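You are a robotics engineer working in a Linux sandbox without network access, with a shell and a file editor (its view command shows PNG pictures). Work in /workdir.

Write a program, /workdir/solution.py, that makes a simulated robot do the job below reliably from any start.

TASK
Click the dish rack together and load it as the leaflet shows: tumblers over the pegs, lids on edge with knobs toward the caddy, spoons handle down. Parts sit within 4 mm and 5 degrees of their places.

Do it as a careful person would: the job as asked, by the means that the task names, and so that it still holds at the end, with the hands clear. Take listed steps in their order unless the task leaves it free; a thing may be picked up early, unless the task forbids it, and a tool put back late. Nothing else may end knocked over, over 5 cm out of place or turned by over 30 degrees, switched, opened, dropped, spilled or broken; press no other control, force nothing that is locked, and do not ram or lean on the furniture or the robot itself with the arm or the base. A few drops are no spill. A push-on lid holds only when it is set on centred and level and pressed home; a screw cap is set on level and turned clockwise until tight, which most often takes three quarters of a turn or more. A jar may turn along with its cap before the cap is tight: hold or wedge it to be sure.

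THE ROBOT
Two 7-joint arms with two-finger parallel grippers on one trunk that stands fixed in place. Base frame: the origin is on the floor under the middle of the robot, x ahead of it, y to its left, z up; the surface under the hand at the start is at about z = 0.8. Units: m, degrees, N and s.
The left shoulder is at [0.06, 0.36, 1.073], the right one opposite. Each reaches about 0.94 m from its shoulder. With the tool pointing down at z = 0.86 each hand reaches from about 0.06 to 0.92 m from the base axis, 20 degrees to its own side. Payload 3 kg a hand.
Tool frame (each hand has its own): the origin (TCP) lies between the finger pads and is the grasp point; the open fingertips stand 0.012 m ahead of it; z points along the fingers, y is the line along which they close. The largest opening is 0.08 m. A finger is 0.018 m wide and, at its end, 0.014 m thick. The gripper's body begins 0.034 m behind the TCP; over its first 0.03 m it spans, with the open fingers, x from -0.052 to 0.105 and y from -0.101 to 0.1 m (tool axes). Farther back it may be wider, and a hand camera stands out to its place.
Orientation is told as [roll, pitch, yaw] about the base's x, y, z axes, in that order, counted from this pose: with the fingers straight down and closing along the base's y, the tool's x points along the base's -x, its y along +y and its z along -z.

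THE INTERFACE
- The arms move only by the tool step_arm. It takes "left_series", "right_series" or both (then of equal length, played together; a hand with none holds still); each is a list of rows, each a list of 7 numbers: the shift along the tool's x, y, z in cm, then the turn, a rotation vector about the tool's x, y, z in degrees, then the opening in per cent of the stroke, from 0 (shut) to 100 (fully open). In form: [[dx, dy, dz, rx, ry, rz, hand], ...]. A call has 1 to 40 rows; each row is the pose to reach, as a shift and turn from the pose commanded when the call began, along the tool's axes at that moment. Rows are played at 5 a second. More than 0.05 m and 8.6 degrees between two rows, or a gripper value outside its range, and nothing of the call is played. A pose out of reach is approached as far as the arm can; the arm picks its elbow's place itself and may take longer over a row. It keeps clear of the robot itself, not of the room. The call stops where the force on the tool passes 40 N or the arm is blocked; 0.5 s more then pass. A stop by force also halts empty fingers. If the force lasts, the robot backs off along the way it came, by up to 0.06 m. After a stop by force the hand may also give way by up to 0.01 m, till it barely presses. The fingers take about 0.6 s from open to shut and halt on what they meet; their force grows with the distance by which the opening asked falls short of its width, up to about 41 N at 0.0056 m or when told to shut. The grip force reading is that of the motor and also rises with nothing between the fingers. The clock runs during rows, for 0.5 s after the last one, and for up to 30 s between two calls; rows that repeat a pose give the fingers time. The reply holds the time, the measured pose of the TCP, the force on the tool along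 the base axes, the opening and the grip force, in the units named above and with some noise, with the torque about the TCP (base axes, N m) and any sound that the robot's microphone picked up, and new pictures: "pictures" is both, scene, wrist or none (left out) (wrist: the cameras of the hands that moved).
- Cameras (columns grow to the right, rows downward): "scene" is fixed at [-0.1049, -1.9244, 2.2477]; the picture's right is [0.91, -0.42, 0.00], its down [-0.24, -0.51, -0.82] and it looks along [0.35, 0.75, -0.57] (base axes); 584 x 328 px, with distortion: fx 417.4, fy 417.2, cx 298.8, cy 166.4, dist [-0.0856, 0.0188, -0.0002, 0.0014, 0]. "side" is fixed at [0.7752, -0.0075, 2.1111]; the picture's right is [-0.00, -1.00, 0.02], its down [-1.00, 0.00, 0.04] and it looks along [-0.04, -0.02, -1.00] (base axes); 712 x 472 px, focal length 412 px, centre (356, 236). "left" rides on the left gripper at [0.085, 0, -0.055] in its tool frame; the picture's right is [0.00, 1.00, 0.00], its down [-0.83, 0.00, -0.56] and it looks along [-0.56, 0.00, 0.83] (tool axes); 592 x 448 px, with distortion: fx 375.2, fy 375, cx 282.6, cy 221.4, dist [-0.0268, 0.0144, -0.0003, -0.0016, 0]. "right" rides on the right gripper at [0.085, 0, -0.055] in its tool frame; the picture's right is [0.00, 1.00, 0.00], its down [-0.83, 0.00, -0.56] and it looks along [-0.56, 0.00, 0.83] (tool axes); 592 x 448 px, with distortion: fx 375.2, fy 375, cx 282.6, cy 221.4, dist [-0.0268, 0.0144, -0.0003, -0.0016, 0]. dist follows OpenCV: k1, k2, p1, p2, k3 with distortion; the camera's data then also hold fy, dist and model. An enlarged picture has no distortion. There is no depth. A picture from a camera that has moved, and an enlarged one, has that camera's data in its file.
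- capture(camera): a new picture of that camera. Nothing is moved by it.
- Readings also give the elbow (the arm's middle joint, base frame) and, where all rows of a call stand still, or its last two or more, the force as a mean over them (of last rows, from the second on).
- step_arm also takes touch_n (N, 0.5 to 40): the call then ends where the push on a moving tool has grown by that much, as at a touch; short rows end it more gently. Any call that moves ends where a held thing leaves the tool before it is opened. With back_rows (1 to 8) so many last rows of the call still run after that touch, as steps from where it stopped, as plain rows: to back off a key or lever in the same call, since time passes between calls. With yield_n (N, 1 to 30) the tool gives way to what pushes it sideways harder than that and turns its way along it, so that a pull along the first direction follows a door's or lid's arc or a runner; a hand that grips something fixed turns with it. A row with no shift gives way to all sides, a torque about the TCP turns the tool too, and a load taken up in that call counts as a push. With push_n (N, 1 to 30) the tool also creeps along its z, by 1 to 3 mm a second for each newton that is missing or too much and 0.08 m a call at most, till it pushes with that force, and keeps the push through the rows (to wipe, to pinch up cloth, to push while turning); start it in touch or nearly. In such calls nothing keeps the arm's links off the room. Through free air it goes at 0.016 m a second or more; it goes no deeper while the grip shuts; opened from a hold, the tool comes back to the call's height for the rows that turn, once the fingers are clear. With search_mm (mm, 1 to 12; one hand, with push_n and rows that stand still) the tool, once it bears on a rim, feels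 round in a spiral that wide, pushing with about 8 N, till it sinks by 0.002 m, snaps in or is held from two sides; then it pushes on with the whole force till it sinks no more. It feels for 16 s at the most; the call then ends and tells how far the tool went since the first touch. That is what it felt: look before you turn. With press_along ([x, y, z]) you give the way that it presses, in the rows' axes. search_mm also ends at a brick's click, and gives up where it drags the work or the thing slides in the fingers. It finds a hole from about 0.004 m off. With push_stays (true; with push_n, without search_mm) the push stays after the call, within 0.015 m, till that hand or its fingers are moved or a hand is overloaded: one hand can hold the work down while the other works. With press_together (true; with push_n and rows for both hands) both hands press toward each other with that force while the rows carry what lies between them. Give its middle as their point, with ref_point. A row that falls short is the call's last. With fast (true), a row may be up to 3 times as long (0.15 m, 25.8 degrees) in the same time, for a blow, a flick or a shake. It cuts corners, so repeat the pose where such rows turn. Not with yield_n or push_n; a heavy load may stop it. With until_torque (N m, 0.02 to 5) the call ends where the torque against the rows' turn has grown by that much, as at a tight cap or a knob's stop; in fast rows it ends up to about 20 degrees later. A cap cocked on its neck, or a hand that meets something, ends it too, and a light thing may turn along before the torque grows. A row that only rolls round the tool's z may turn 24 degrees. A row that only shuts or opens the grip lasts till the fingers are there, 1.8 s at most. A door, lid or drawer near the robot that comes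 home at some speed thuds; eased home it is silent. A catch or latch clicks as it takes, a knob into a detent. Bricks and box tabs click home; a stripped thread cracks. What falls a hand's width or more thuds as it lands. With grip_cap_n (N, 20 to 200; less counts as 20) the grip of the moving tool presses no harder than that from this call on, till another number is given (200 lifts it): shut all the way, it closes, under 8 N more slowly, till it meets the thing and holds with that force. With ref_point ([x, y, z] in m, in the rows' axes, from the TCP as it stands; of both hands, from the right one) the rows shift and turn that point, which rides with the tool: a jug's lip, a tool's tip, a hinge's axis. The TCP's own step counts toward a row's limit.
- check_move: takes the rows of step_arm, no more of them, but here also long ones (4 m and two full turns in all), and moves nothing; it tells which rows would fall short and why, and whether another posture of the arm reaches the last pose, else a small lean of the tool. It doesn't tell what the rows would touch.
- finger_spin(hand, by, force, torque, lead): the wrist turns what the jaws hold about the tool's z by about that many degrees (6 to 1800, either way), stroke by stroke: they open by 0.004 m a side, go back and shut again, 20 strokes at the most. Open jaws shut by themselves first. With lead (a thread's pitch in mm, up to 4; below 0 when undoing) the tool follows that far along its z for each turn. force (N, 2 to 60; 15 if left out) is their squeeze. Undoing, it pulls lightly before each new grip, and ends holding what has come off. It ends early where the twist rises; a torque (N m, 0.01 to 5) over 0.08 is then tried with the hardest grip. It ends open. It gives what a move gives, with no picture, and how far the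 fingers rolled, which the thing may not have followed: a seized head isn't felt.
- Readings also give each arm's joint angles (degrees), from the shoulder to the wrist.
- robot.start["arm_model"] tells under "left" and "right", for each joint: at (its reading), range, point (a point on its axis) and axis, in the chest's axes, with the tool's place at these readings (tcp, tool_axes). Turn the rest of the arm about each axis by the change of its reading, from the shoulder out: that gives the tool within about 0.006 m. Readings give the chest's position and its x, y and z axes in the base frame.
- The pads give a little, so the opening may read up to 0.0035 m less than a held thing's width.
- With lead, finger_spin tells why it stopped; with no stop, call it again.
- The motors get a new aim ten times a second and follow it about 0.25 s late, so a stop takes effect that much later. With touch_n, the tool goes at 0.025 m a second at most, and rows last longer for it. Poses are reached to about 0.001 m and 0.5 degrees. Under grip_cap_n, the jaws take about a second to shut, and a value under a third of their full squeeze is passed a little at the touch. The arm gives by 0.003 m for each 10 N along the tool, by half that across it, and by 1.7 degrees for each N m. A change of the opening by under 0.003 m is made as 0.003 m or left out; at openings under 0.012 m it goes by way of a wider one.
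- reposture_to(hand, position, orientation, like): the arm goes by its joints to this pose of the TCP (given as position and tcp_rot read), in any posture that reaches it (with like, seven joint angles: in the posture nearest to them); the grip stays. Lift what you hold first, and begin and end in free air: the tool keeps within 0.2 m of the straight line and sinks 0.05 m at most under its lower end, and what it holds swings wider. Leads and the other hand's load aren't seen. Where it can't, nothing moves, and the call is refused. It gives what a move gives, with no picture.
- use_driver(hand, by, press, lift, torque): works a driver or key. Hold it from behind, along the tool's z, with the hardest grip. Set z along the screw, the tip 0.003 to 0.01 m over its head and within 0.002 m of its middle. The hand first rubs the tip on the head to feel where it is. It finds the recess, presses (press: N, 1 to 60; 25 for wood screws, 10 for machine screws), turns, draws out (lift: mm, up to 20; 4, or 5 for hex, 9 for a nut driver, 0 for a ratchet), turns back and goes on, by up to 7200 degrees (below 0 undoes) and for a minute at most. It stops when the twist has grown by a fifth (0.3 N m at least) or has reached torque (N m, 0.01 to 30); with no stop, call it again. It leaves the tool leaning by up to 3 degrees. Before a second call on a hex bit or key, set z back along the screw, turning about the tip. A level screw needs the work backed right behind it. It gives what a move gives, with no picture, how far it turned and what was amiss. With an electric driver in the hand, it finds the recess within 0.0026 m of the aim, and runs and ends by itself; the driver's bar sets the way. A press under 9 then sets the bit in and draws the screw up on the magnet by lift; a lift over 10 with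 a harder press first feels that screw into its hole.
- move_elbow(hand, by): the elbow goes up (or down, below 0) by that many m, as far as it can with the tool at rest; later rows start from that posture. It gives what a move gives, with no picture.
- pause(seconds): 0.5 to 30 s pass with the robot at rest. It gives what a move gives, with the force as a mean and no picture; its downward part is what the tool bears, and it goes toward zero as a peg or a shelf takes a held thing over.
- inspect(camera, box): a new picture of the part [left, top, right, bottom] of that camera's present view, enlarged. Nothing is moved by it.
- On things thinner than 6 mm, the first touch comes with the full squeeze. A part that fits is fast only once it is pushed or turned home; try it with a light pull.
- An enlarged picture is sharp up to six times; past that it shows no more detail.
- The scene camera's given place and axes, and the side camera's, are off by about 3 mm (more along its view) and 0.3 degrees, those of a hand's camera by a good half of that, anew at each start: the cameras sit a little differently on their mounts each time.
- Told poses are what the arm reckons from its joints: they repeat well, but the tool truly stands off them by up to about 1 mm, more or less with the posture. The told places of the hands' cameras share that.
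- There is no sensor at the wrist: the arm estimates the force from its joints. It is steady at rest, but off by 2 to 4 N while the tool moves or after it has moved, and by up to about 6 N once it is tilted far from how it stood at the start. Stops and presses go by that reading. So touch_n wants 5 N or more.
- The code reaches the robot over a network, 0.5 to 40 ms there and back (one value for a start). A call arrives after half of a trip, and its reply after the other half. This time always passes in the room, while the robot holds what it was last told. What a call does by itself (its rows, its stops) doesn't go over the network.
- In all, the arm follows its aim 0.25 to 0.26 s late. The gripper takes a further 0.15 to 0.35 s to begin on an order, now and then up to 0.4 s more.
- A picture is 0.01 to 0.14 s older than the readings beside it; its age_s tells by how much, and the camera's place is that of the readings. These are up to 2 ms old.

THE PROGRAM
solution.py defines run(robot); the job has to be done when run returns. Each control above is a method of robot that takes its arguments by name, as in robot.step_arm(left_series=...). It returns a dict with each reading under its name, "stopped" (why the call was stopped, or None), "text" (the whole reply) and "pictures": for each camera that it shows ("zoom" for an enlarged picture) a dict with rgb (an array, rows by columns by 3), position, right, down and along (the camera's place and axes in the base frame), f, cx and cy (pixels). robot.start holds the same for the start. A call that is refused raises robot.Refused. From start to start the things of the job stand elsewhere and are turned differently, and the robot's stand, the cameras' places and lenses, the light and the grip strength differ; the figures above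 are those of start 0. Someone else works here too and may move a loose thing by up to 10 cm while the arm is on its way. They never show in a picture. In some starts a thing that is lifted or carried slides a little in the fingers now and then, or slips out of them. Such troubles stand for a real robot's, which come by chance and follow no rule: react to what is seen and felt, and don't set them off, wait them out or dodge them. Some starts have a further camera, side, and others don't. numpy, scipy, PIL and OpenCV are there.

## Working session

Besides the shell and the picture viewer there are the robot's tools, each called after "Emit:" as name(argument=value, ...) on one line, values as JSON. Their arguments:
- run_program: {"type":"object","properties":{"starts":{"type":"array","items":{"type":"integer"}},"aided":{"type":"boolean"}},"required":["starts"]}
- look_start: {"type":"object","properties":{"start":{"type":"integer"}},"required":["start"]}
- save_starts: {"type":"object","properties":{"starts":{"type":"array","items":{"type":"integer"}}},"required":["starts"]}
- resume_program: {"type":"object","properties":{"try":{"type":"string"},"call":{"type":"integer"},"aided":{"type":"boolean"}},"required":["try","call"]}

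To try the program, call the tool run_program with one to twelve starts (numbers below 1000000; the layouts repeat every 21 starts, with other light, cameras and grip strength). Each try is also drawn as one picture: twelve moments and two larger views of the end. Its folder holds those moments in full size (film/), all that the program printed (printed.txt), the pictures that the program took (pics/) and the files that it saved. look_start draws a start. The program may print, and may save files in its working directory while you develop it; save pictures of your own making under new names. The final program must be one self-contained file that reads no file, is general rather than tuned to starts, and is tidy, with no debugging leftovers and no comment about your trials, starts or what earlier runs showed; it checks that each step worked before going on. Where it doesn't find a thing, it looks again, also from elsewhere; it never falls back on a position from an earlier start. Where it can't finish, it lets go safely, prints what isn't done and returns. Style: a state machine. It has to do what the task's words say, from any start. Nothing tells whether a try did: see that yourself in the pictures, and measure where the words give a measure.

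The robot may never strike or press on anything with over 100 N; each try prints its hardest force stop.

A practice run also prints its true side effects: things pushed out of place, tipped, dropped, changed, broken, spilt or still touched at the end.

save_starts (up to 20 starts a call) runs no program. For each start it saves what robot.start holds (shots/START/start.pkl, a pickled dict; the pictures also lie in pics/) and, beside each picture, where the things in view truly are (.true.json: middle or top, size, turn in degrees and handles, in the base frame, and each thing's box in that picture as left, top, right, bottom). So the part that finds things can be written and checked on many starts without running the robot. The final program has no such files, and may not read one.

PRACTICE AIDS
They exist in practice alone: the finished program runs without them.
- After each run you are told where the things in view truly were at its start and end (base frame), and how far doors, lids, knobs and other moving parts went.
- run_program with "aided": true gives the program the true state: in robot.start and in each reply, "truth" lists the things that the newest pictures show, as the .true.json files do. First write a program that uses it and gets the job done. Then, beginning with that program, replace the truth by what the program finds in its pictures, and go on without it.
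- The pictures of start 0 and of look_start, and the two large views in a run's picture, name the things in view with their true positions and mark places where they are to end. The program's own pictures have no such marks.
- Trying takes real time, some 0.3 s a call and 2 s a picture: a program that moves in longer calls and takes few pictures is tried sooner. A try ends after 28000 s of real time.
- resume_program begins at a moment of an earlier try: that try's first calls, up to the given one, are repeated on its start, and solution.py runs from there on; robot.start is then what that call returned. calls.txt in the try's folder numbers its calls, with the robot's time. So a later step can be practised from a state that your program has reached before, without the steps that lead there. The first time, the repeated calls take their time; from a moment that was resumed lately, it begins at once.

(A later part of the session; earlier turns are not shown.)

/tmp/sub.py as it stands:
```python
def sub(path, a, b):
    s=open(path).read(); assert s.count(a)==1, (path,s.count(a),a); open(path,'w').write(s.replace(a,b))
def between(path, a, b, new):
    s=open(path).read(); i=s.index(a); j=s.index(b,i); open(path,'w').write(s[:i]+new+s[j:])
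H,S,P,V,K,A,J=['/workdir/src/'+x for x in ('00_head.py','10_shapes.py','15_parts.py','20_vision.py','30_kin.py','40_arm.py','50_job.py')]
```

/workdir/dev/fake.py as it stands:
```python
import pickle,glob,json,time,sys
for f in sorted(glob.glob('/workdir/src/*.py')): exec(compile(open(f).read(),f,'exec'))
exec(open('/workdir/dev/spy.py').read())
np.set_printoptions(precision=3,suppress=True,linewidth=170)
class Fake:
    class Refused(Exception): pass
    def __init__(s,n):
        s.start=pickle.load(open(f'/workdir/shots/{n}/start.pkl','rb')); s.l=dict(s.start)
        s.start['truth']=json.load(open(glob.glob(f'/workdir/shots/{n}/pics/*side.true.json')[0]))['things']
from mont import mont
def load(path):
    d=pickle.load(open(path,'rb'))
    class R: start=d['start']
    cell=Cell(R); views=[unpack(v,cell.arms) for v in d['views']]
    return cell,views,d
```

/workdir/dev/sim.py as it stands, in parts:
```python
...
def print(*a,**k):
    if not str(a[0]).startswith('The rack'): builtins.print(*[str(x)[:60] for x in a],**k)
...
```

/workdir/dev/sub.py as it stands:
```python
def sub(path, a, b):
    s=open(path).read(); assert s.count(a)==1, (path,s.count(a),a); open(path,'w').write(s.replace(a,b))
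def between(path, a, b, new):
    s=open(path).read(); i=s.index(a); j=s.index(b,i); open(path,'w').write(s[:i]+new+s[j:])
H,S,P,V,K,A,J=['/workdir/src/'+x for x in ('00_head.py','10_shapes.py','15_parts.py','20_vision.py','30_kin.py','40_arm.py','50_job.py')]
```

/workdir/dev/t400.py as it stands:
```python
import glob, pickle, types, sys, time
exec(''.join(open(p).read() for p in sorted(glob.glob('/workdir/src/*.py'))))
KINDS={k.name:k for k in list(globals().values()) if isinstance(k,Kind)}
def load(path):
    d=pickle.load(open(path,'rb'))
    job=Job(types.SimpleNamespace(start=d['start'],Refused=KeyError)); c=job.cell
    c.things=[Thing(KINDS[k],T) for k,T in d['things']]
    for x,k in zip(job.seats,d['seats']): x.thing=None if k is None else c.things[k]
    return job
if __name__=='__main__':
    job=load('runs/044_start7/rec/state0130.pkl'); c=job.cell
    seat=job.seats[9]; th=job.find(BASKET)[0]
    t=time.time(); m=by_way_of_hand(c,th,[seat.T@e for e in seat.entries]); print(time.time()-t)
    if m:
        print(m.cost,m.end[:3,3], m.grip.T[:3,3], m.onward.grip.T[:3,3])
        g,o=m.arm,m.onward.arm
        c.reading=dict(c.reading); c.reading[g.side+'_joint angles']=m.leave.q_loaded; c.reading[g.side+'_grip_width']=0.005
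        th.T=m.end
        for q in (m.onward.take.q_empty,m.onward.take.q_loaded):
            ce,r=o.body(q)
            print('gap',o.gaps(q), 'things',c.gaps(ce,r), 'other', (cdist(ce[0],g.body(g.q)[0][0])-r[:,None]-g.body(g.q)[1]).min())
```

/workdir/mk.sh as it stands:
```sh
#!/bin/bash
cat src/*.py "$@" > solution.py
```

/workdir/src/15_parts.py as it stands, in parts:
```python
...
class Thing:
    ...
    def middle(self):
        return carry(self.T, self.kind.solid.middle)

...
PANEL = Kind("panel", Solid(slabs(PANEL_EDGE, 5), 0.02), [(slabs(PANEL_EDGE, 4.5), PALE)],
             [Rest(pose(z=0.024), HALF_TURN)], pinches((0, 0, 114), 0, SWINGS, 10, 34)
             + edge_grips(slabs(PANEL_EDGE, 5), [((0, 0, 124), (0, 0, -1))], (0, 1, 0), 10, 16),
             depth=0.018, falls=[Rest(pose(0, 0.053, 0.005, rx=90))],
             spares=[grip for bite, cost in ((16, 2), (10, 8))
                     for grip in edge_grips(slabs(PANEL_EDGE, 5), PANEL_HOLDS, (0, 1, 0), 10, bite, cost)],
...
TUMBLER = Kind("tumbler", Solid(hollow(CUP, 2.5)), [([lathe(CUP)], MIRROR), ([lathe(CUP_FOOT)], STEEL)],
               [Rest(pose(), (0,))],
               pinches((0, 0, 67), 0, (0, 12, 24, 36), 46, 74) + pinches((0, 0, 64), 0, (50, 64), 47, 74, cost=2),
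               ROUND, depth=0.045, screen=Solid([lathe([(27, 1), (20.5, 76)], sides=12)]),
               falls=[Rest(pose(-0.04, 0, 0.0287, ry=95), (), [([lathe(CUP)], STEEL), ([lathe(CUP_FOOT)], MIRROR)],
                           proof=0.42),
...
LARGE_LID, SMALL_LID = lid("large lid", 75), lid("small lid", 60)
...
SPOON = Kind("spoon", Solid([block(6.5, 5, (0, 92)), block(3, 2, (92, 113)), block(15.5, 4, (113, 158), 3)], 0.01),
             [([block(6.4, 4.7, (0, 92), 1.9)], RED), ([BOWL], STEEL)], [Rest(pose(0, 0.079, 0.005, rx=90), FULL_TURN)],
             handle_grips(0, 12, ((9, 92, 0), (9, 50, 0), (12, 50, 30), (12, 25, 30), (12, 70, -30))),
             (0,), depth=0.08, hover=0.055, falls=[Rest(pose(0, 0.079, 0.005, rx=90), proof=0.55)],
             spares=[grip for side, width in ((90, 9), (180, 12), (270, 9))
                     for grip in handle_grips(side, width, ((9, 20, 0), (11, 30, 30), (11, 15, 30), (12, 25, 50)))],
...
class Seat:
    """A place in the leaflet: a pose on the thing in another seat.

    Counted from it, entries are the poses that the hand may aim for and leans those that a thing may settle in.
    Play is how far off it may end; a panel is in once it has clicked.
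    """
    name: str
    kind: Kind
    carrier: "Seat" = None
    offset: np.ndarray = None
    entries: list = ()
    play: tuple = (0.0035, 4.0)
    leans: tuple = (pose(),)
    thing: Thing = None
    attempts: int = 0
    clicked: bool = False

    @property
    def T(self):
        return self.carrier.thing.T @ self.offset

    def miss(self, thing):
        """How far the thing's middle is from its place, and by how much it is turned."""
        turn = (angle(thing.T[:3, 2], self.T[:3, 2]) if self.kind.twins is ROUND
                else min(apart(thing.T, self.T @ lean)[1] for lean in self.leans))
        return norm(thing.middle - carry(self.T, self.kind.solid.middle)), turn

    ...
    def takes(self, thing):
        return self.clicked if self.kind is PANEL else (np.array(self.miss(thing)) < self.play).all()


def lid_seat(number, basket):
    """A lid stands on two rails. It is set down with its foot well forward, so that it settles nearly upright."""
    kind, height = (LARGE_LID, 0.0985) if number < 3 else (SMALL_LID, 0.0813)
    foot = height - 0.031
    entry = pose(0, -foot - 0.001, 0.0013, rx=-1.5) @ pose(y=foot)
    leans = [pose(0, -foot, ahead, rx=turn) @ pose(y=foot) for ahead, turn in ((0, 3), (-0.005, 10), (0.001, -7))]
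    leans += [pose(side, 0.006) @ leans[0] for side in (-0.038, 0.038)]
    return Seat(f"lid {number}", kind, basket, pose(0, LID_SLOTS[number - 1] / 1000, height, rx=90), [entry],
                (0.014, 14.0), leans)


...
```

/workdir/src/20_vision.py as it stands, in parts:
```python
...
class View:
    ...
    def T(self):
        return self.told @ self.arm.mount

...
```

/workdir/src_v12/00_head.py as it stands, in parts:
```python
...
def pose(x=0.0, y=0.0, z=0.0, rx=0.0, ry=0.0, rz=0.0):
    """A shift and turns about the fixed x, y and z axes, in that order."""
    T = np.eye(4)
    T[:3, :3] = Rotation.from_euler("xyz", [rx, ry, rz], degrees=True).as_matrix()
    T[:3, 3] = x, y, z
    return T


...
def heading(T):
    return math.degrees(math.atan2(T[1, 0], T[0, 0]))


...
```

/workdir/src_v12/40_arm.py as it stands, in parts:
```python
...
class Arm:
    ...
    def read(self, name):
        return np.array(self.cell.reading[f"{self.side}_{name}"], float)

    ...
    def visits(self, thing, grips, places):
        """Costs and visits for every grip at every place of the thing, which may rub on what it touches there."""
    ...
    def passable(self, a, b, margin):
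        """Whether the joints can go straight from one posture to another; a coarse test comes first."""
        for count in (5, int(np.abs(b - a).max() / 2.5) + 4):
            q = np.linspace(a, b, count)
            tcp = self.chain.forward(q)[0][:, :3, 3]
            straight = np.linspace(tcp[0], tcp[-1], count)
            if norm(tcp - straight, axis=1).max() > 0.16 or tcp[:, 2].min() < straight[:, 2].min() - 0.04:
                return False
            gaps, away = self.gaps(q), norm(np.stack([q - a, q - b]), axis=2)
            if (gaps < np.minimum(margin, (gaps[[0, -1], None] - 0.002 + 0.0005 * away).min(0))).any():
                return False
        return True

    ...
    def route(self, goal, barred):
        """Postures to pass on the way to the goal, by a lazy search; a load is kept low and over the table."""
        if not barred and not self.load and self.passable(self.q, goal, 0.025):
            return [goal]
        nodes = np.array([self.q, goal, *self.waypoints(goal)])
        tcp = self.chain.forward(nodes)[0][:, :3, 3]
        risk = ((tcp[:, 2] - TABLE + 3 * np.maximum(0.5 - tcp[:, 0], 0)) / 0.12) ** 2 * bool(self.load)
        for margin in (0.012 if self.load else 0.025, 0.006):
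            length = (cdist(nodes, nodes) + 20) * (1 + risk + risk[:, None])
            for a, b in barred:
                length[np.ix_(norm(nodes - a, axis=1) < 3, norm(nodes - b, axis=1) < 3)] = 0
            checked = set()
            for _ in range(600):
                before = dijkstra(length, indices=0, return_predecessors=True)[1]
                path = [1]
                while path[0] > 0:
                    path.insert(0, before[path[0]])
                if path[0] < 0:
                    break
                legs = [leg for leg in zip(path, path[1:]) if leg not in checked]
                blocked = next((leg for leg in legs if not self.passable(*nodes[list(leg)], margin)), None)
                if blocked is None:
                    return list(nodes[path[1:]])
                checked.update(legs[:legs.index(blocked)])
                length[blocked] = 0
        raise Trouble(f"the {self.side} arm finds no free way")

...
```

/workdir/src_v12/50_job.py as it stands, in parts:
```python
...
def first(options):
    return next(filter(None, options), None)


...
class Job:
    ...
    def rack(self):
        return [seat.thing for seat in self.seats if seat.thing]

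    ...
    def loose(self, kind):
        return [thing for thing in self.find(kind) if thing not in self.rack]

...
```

```bash
cd /workdir && python - <<'EOF'
exec(open('/workdir/dev/sub.py').read())
sub(P,'''    Play is how far off it may end; a panel is in once it has clicked.
''','''    Play is how far off it may end, or reserve times that if two attempts did no better; a panel is in once it has
    clicked.
''')
sub(P,'''    leans: tuple = (pose(),)
    thing: Thing = None''','''    leans: tuple = (pose(),)
    reserve: float = 1.0
    thing: Thing = None''')
sub(P,'''        return self.clicked if self.kind is PANEL else (np.array(self.miss(thing)) < self.play).all()
''','''        play = np.multiply(self.play, self.reserve if self.attempts > 2 else 1)
        return self.clicked if self.kind is PANEL else (self.miss(thing) < play).all()
''')
sub(P,'''entry = pose(0, -foot - 0.001, 0.0013, rx=-1.5) @ pose(y=foot)''','''entry = pose(0, -foot - 0.001, 0.003, rx=-2) @ pose(y=foot)''')
sub(P,'''                (0.014, 14.0), leans)''','''                (0.007, 7.5), leans, reserve=2)''')
sub(A,'''        """Whether the joints can go straight from one posture to another; a coarse test comes first."""
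''','''        """Whether the joints can go straight from one posture to another; a coarse test comes first.

        The arm strays from a long way more than from a short one, so the margin grows with it.
        """
        margin = min(margin + 0.0002 * np.abs(b - a).max(), 0.036)
''')
sub(A,'''self.passable(self.q, goal, 0.025):''','''self.passable(self.q, goal, 0.018):''')
sub(A,'''(0.012 if self.load else 0.025, 0.006):''','''(0.012 if self.load else 0.018, 0.002):''')
EOF
cat dev/all9.sh; cat dev/sim.py | tail -22; cat /tmp/full1.txt | cut -c1-400 | head -5
```

```text
export OMP_NUM_THREADS=1 OPENBLAS_NUM_THREADS=1; python $1 0 1 2 3 4 5 6 7 8 9 10 > /tmp/a.txt 2>&1 & python $1 11 12 13 14 15 16 17 18 19 20 > /tmp/b.txt 2>&1; wait; cat /tmp/a.txt /tmp/b.txt
    def carry(s):
        r=s.cell.robot; r.top=0; n=r.travel; x=Job.carry(s); s.log.append('h%d:%d'%(r.top*100-80,r.travel-n)) if len(sys.argv)<3 else 0; return x
    def approach(s):
        m=s.move; s.log.append(f"{s.seat.name[:3]}{'P' if s.parks else ''}:{m.arm.side[0]}{[g is m.grip for g in [*m.thing.kind.grips,*m.thing.kind.spares]].index(True)}/{m.cost:.0f}"+(f'@{m.end[0,3]:.2f},{m.end[1,3]:.2f},{heading(m.end):.0f}' if s.parks or not s.seat.carrier else ''))
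        return Job.approach(s)
    def finish(s):
        if s.seat:
            k=s.seat.kind; th=[t for t in s.cell.things if t.kind is k and t not in s.rack][0]
            for a in s.cell.arms if len(sys.argv)<3 else ():
                print('   why',s.seat.name,a.side,a.visits(th,k.grips,k.alike([th.T]))[0].min(1).round(0),a.visits(th,k.grips,k.alike([s.seat.T@s.seat.entries[0]]))[0].min(1).round(0) if s.seat.carrier else '')
            pickle.dump([(t.kind.name,t.T) for t in s.cell.things],open(f'/tmp/stuck{n}.pkl','wb'))
    def post_watcher(s,*a):
        o=s.move.arm.other; q=o.q; Job.post_watcher(s,*a)
        if np.allclose(q,o.q): s.log.append('NOWATCH')
import builtins
def print(*a,**k):
    if not str(a[0]).startswith('The rack'): builtins.print(*[str(x)[:60] for x in a],**k)
for n in map(int,sys.argv[1:]):
    d=pickle.load(open(f'sv/{n}.pkl','rb')); r=Kin(d['start']); j=r.job=Dry(r); j.log=[]; t=time.time()
    j.cell.things=th=[Thing(kinds[k],T) for k,T in pickle.load(open(f'sv/found{n}.pkl','rb'))]
    p=[x for x in th if x.kind is PANEL]; th.append(Thing(HOLDER,pose(*(p[0].middle+p[1].middle)[:2]/2,TABLE,rz=heading(p[0].T))))
    j.run(); print(n,'%.0fs'%(time.time()-t),r.calls,r.travel,*[x for x in j.log if len(sys.argv)<3 or '@' in x or '/' not in x or float(x.split('/')[1])>(7 if 'spo' in x else 4)],flush=True)
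200 217s bask 0.89,0.29,-20 cad 0.65,0.41,122 | base:r/2@0.76,-0.11,180 pane:l/3 pane:r/1 tumb:r/3 tumb:r/2 tumb:r/2 tumb:r/2 tumb:r/1 tumb:r/2 bask:l/2 larg:r/2 larg:r/2 smal:r/4 smal:r/4 caddP:l/3@0.49,0.12,-90 cadd:r/1 spoo:r/7 spoo:r/7 spoo:r/7 spoo:r/7 spoo:r/7
201 172s bask 0.90,0.37,-139 cad 0.64,0.49,46 | base:r/6@0.79,-0.07,180 pane:l/3 pane:r/1 tumb:r/4 tumb:r/3 tumb:r/3 tumb:r/3 tumb:r/1 tumb:r/2 baskP:l/5@0.84,0.32,90 bask:l/2 larg:r/4 larg:r/2 smal:r/5 smal:r/4 caddP:l/4@0.64,0.12,90 cadd:r/3 spoo:r/8 spoo:r/7 spoo:r/6 spoo:r/7 spoo:r/7
202 101s bask 0.87,0.38,-109 cad 0.50,0.52,151 | base:r/3@0.76,-0.03,180 pane:l/3 pane:r/1 tumb:r/4 tumb:l/2 tumb:r/3 tumb:l/3 tumb:r/1 tumb:r/2 baskP:l/4@0.81,0.37,-90 bask:l/3 larg:r/3 larg:r/2 smal:r/4 smal:r/4 cadd:l/6 spoo:r/7 spoo:r/6 spoo:r/6 spoo:r/7 spoo:r/7
203 121s bask 0.94,0.33,-161 cad 0.65,0.43,138 | base:r/3@0.76,-0.10,180 pane:l/2 pane:r/1 tumb:r/3 tumb:r/2 tumb:r/2 tumb:r/2 tumb:r/1 tumb:r/2 baskPH:l/8@0.72,-0.13,91 larg:r/3 larg:r/2 smal:r/4 smal:r/3 caddP:l/3@0.49,0.17,-90 cadd:r/1 spoo:r/7 spoo:r/7 spoo:r/7 spoo:r/6 spoo:r/7
204 89s bask 0.88,0.22,87 cad 0.46,0.38,152 | base:r/3@0.77,-0.09,-176 pane:l/2 pane:r/1 tumb:r/3 tumb:r/3 tumb:r/3 tumb:r/2 tumb:r/1 tumb:r/2 baskP:l/4@0.84,0.35,90 bask:l/1 larg:r/2 larg:r/2 smal:r/4 smal:r/4 cadd:r/3 spoo:r/9 spoo:r/7 spoo:r/6 spoo:r/7 spoo:r/7
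```

```bash
cd /workdir && python - <<'EOF'
s=open('dev/sim.py').read()
if 'TIGHT' not in s:
    s=s.replace("import builtins\n","""_route,_pass=Arm.route,Arm.passable
def passable(s,a,b,m): s.m=m; return _pass(s,a,b,m)
def route(s,*a):
    t=time.time(); out=_route(s,*a); j=s.cell.robot.job
    if s.m<0.01: j.log.append('TIGHT%s'%('L' if s.load else 'E'))
    if time.time()-t>8: j.log.append('SLOW%.0f'%(time.time()-t))
    return out
Arm.route,Arm.passable=route,passable
import builtins
""")
    open('dev/sim.py','w').write(s)
EOF
bash dev/all9.sh dev/sim.py > /tmp/dry1.txt 2>&1; cut -c1-420 /tmp/dry1.txt
```

```text
Still running in the background as job /tmp/bash_jobs.1000/6e35ddd08a67 (pid 25531).
```

```bash
cut -c1-330 /tmp/dry1.txt | sed 's/spoo:r\/[0-9]* //g'
```

```text
0 84s 374 141 bas:l2/7@0.76,-0.02,176 tum:l7/5 cad:r22/6 spoP:l7/10@0.50,-0.10,150
1 121s 369 146 bas:r9/4@0.76,-0.07,176 lid:r1/5 cad:l25/6
2 168s 379 146 bas:r5/1@0.76,-0.08,180 cadP:l1/3@0.61,0.17,0
3 160s 380 147 bas:r5/1@0.76,-0.10,180 cadP:l0/4@0.66,0.22,-120 spo:r0/8
4 173s 380 147 bas:r5/1@0.76,-0.11,180 basP:l33/4@0.86,0.35,90 cad:r22/6 spo:r0/8
5 150s 370 137 bas:l2/4@0.76,-0.05,180 basP:l33/4@0.84,0.37,90 cad:r22/6
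6 116s 387 154 bas:r9/6@0.76,-0.11,180 basP:l9/6@0.86,0.27,0 spo:r0/8
7 168s 402 159 bas:r9/5@0.77,-0.09,-172 cadP:l0/4@0.64,0.22,-90 spoP:l7/11@0.48,-0.26,90 spo:r0/13 spo:r0/10
8 183s 388 155 bas:r5/1@0.76,-0.09,180 lid:r1/5 cadP:l0/10@0.76,0.22,180 cad:r25/8
9 171s 382 149 bas:r5/2@0.77,-0.09,176 lid:r1/5 cadP:l1/4@0.64,0.15,30
10 149s 365 142 bas:r7/3@0.76,-0.06,-176 lid:r1/5 cad:r22/6 spo:r0/9
11 110s 367 144 bas:r5/1@0.76,-0.10,180 bas:l23/6 cad:r22/6 spo:r0/8
12 140s 360 137 bas:r5/2@0.76,-0.05,180 cad:l25/6
13 147s 375 142 bas:r5/3@0.76,-0.03,180 basP:l33/4@0.86,0.37,90
14 158s 382 149 bas:r5/2@0.77,-0.13,180 cadP:l19/4@0.66,0.20,120 spo:r0/8
15 152s 384 151 bas:r5/1@0.76,-0.14,180 basP:l6/4@0.79,0.27,-60 spo:r0/8
16 156s 399 156 bas:r5/1@0.76,-0.10,180 basP:l30/7@0.91,0.32,90 bas:l23/5 cadP:l3/4@0.66,0.22,90 spo:r0/8
17 152s 383 150 bas:r5/1@0.76,-0.09,180 basP:l33/4@0.84,0.35,90 cad:r25/8
18 201s 392 149 bas:r5/2@0.77,-0.10,180 basP:l32/4@0.86,0.32,90 cadP:l14/8@0.56,0.40,30 cad:r22/6 spo:r0/8
19 135s 382 149 bas:r3/4@0.78,-0.08,180 lid:r1/5 cadP:l0/3@0.49,0.22,-90 spo:r0/8 TIGHTL
20 138s 384 151 bas:r5/1@0.76,-0.09,180 cadP:l5/5@0.69,0.22,60
```

```bash
cd /workdir && grep -c . runs/053_start323/printed.txt; cat runs/053_start323/printed.txt | cut -c1-200 | head; cat > dev/t416.py <<'EOF'
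exec(open('/workdir/dev/t400.py').read().split("if __name__")[0])
np.set_printoptions(precision=3,suppress=True,linewidth=200)
job=load(sys.argv[1]); c=job.cell; job.surveys=1
seat=[s for s in job.seats if not s.thing and s.kind is SPOON][0]; print(seat.name)
for th in job.loose(SPOON):
  print(th.middle, heading(th.T))
  for drop in (0,1):
    if drop: c.things=[t for t in c.things if t in job.rack or t.kind not in (TUMBLER,LARGE_LID)]
    for a in c.arms:
        print(drop,a.side,'take',a.visits(th,SPOON.grips,[th.T]*np.ones((1,1,1)))[0].min(1).round(1),'leave',a.visits(th,SPOON.grips,np.array([seat.T@e for e in seat.entries]))[0].min(0).round(1))
print([ (t.middle.round(3)) for t in job.rack[-5:]])
EOF
python dev/t416.py $(ls runs/053_start323/rec/state* | tail -1);  python dev/t416.py $(ls runs/054_start329/rec/state* | tail -3 | head -1); cat runs/054_start329/printed.txt | cut -c1-200 | tail -12
```

```text
20
variant 0
survey 1 missing []
#141 lid 1 approach: the large lid is no longer where it was
survey 2 missing []
#433 spoon 5 choose: no arm can bring a spoon to its seat
survey 3 missing []
#470 spoon 5 choose: no arm can bring a spoon to its seat
survey 4 missing []
#504 spoon 5 choose: no arm can bring a spoon to its seat
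survey 5 missing []
spoon 5
[ 0.513 -0.254  0.805] 86.73313136927042
0 left take [inf inf inf inf inf inf inf inf inf inf] leave [inf inf inf inf inf inf inf]
0 right take [inf inf inf inf inf inf inf inf inf inf] leave [2.5 2.5 2.4 2.3 1.9 1.9 1.5]
1 left take [2.9 3.  2.5 2.7 inf 2.9 3.  2.3 2.5 inf] leave [inf inf inf inf inf inf inf]
1 right take [3.  3.7 inf inf inf 3.1 3.9 4.5 5.1 inf] leave [2.5 2.5 2.4 2.3 1.9 1.9 1.5]
[array([ 0.762, -0.244,  1.003]), array([ 0.843, -0.243,  1.045]), array([ 0.803, -0.244,  1.045]), array([ 0.762, -0.244,  1.045]), array([ 0.72 , -0.243,  1.045])]
spoon 5
[ 0.549 -0.318  0.805] 89.50058756282242
0 left take [inf inf inf inf inf inf inf inf inf inf] leave [inf inf inf inf inf inf inf]
0 right take [inf 3.8 inf inf inf inf 4.1 inf inf inf] leave [2.3 2.3 2.3 2.1 1.7 1.7 1.4]
1 left take [inf inf 2.8 2.9 inf inf inf 2.5 2.6 inf] leave [inf inf inf inf inf inf inf]
1 right take [2.6 3.2 inf inf inf inf 3.5 inf inf inf] leave [2.3 2.3 2.3 2.1 1.7 1.7 1.4]
[array([ 0.772, -0.286,  1.001]), array([ 0.85 , -0.284,  1.045]), array([ 0.811, -0.284,  1.043]), array([ 0.77 , -0.284,  1.043]), array([ 0.73 , -0.285,  1.043])]
survey 3 missing []
#887 spoon 5 choose: no arm can bring a spoon to its seat
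survey 4 missing []
#918 spoon 5 choose: no arm can bring a spoon to its seat
survey 5 missing []
#948 spoon 5 choose: no arm can bring a spoon to its seat
survey 6 missing []
#979 spoon 5 choose: no arm can bring a spoon to its seat
survey 7 missing []
END 770 -146 1023 92; 770 -215 1023 90; 850 -285 1045 0; 770 -285 1045 0; 730 -286 1045 0;
Not done: tumbler 1, tumbler 2, tumbler 3, tumbler 4, tumbler 5, tumbler 6, lid 1, lid 2
calls 1060 sim 1536.3 real 2259
```

```bash
cd /workdir && awk 'length>120' src/*.py; ./mk.sh && python -c "import ast;ast.parse(open('solution.py').read())" && cp -r src src_v13 && cp solution.py sol_v13.py
```

```text
(no output)
```

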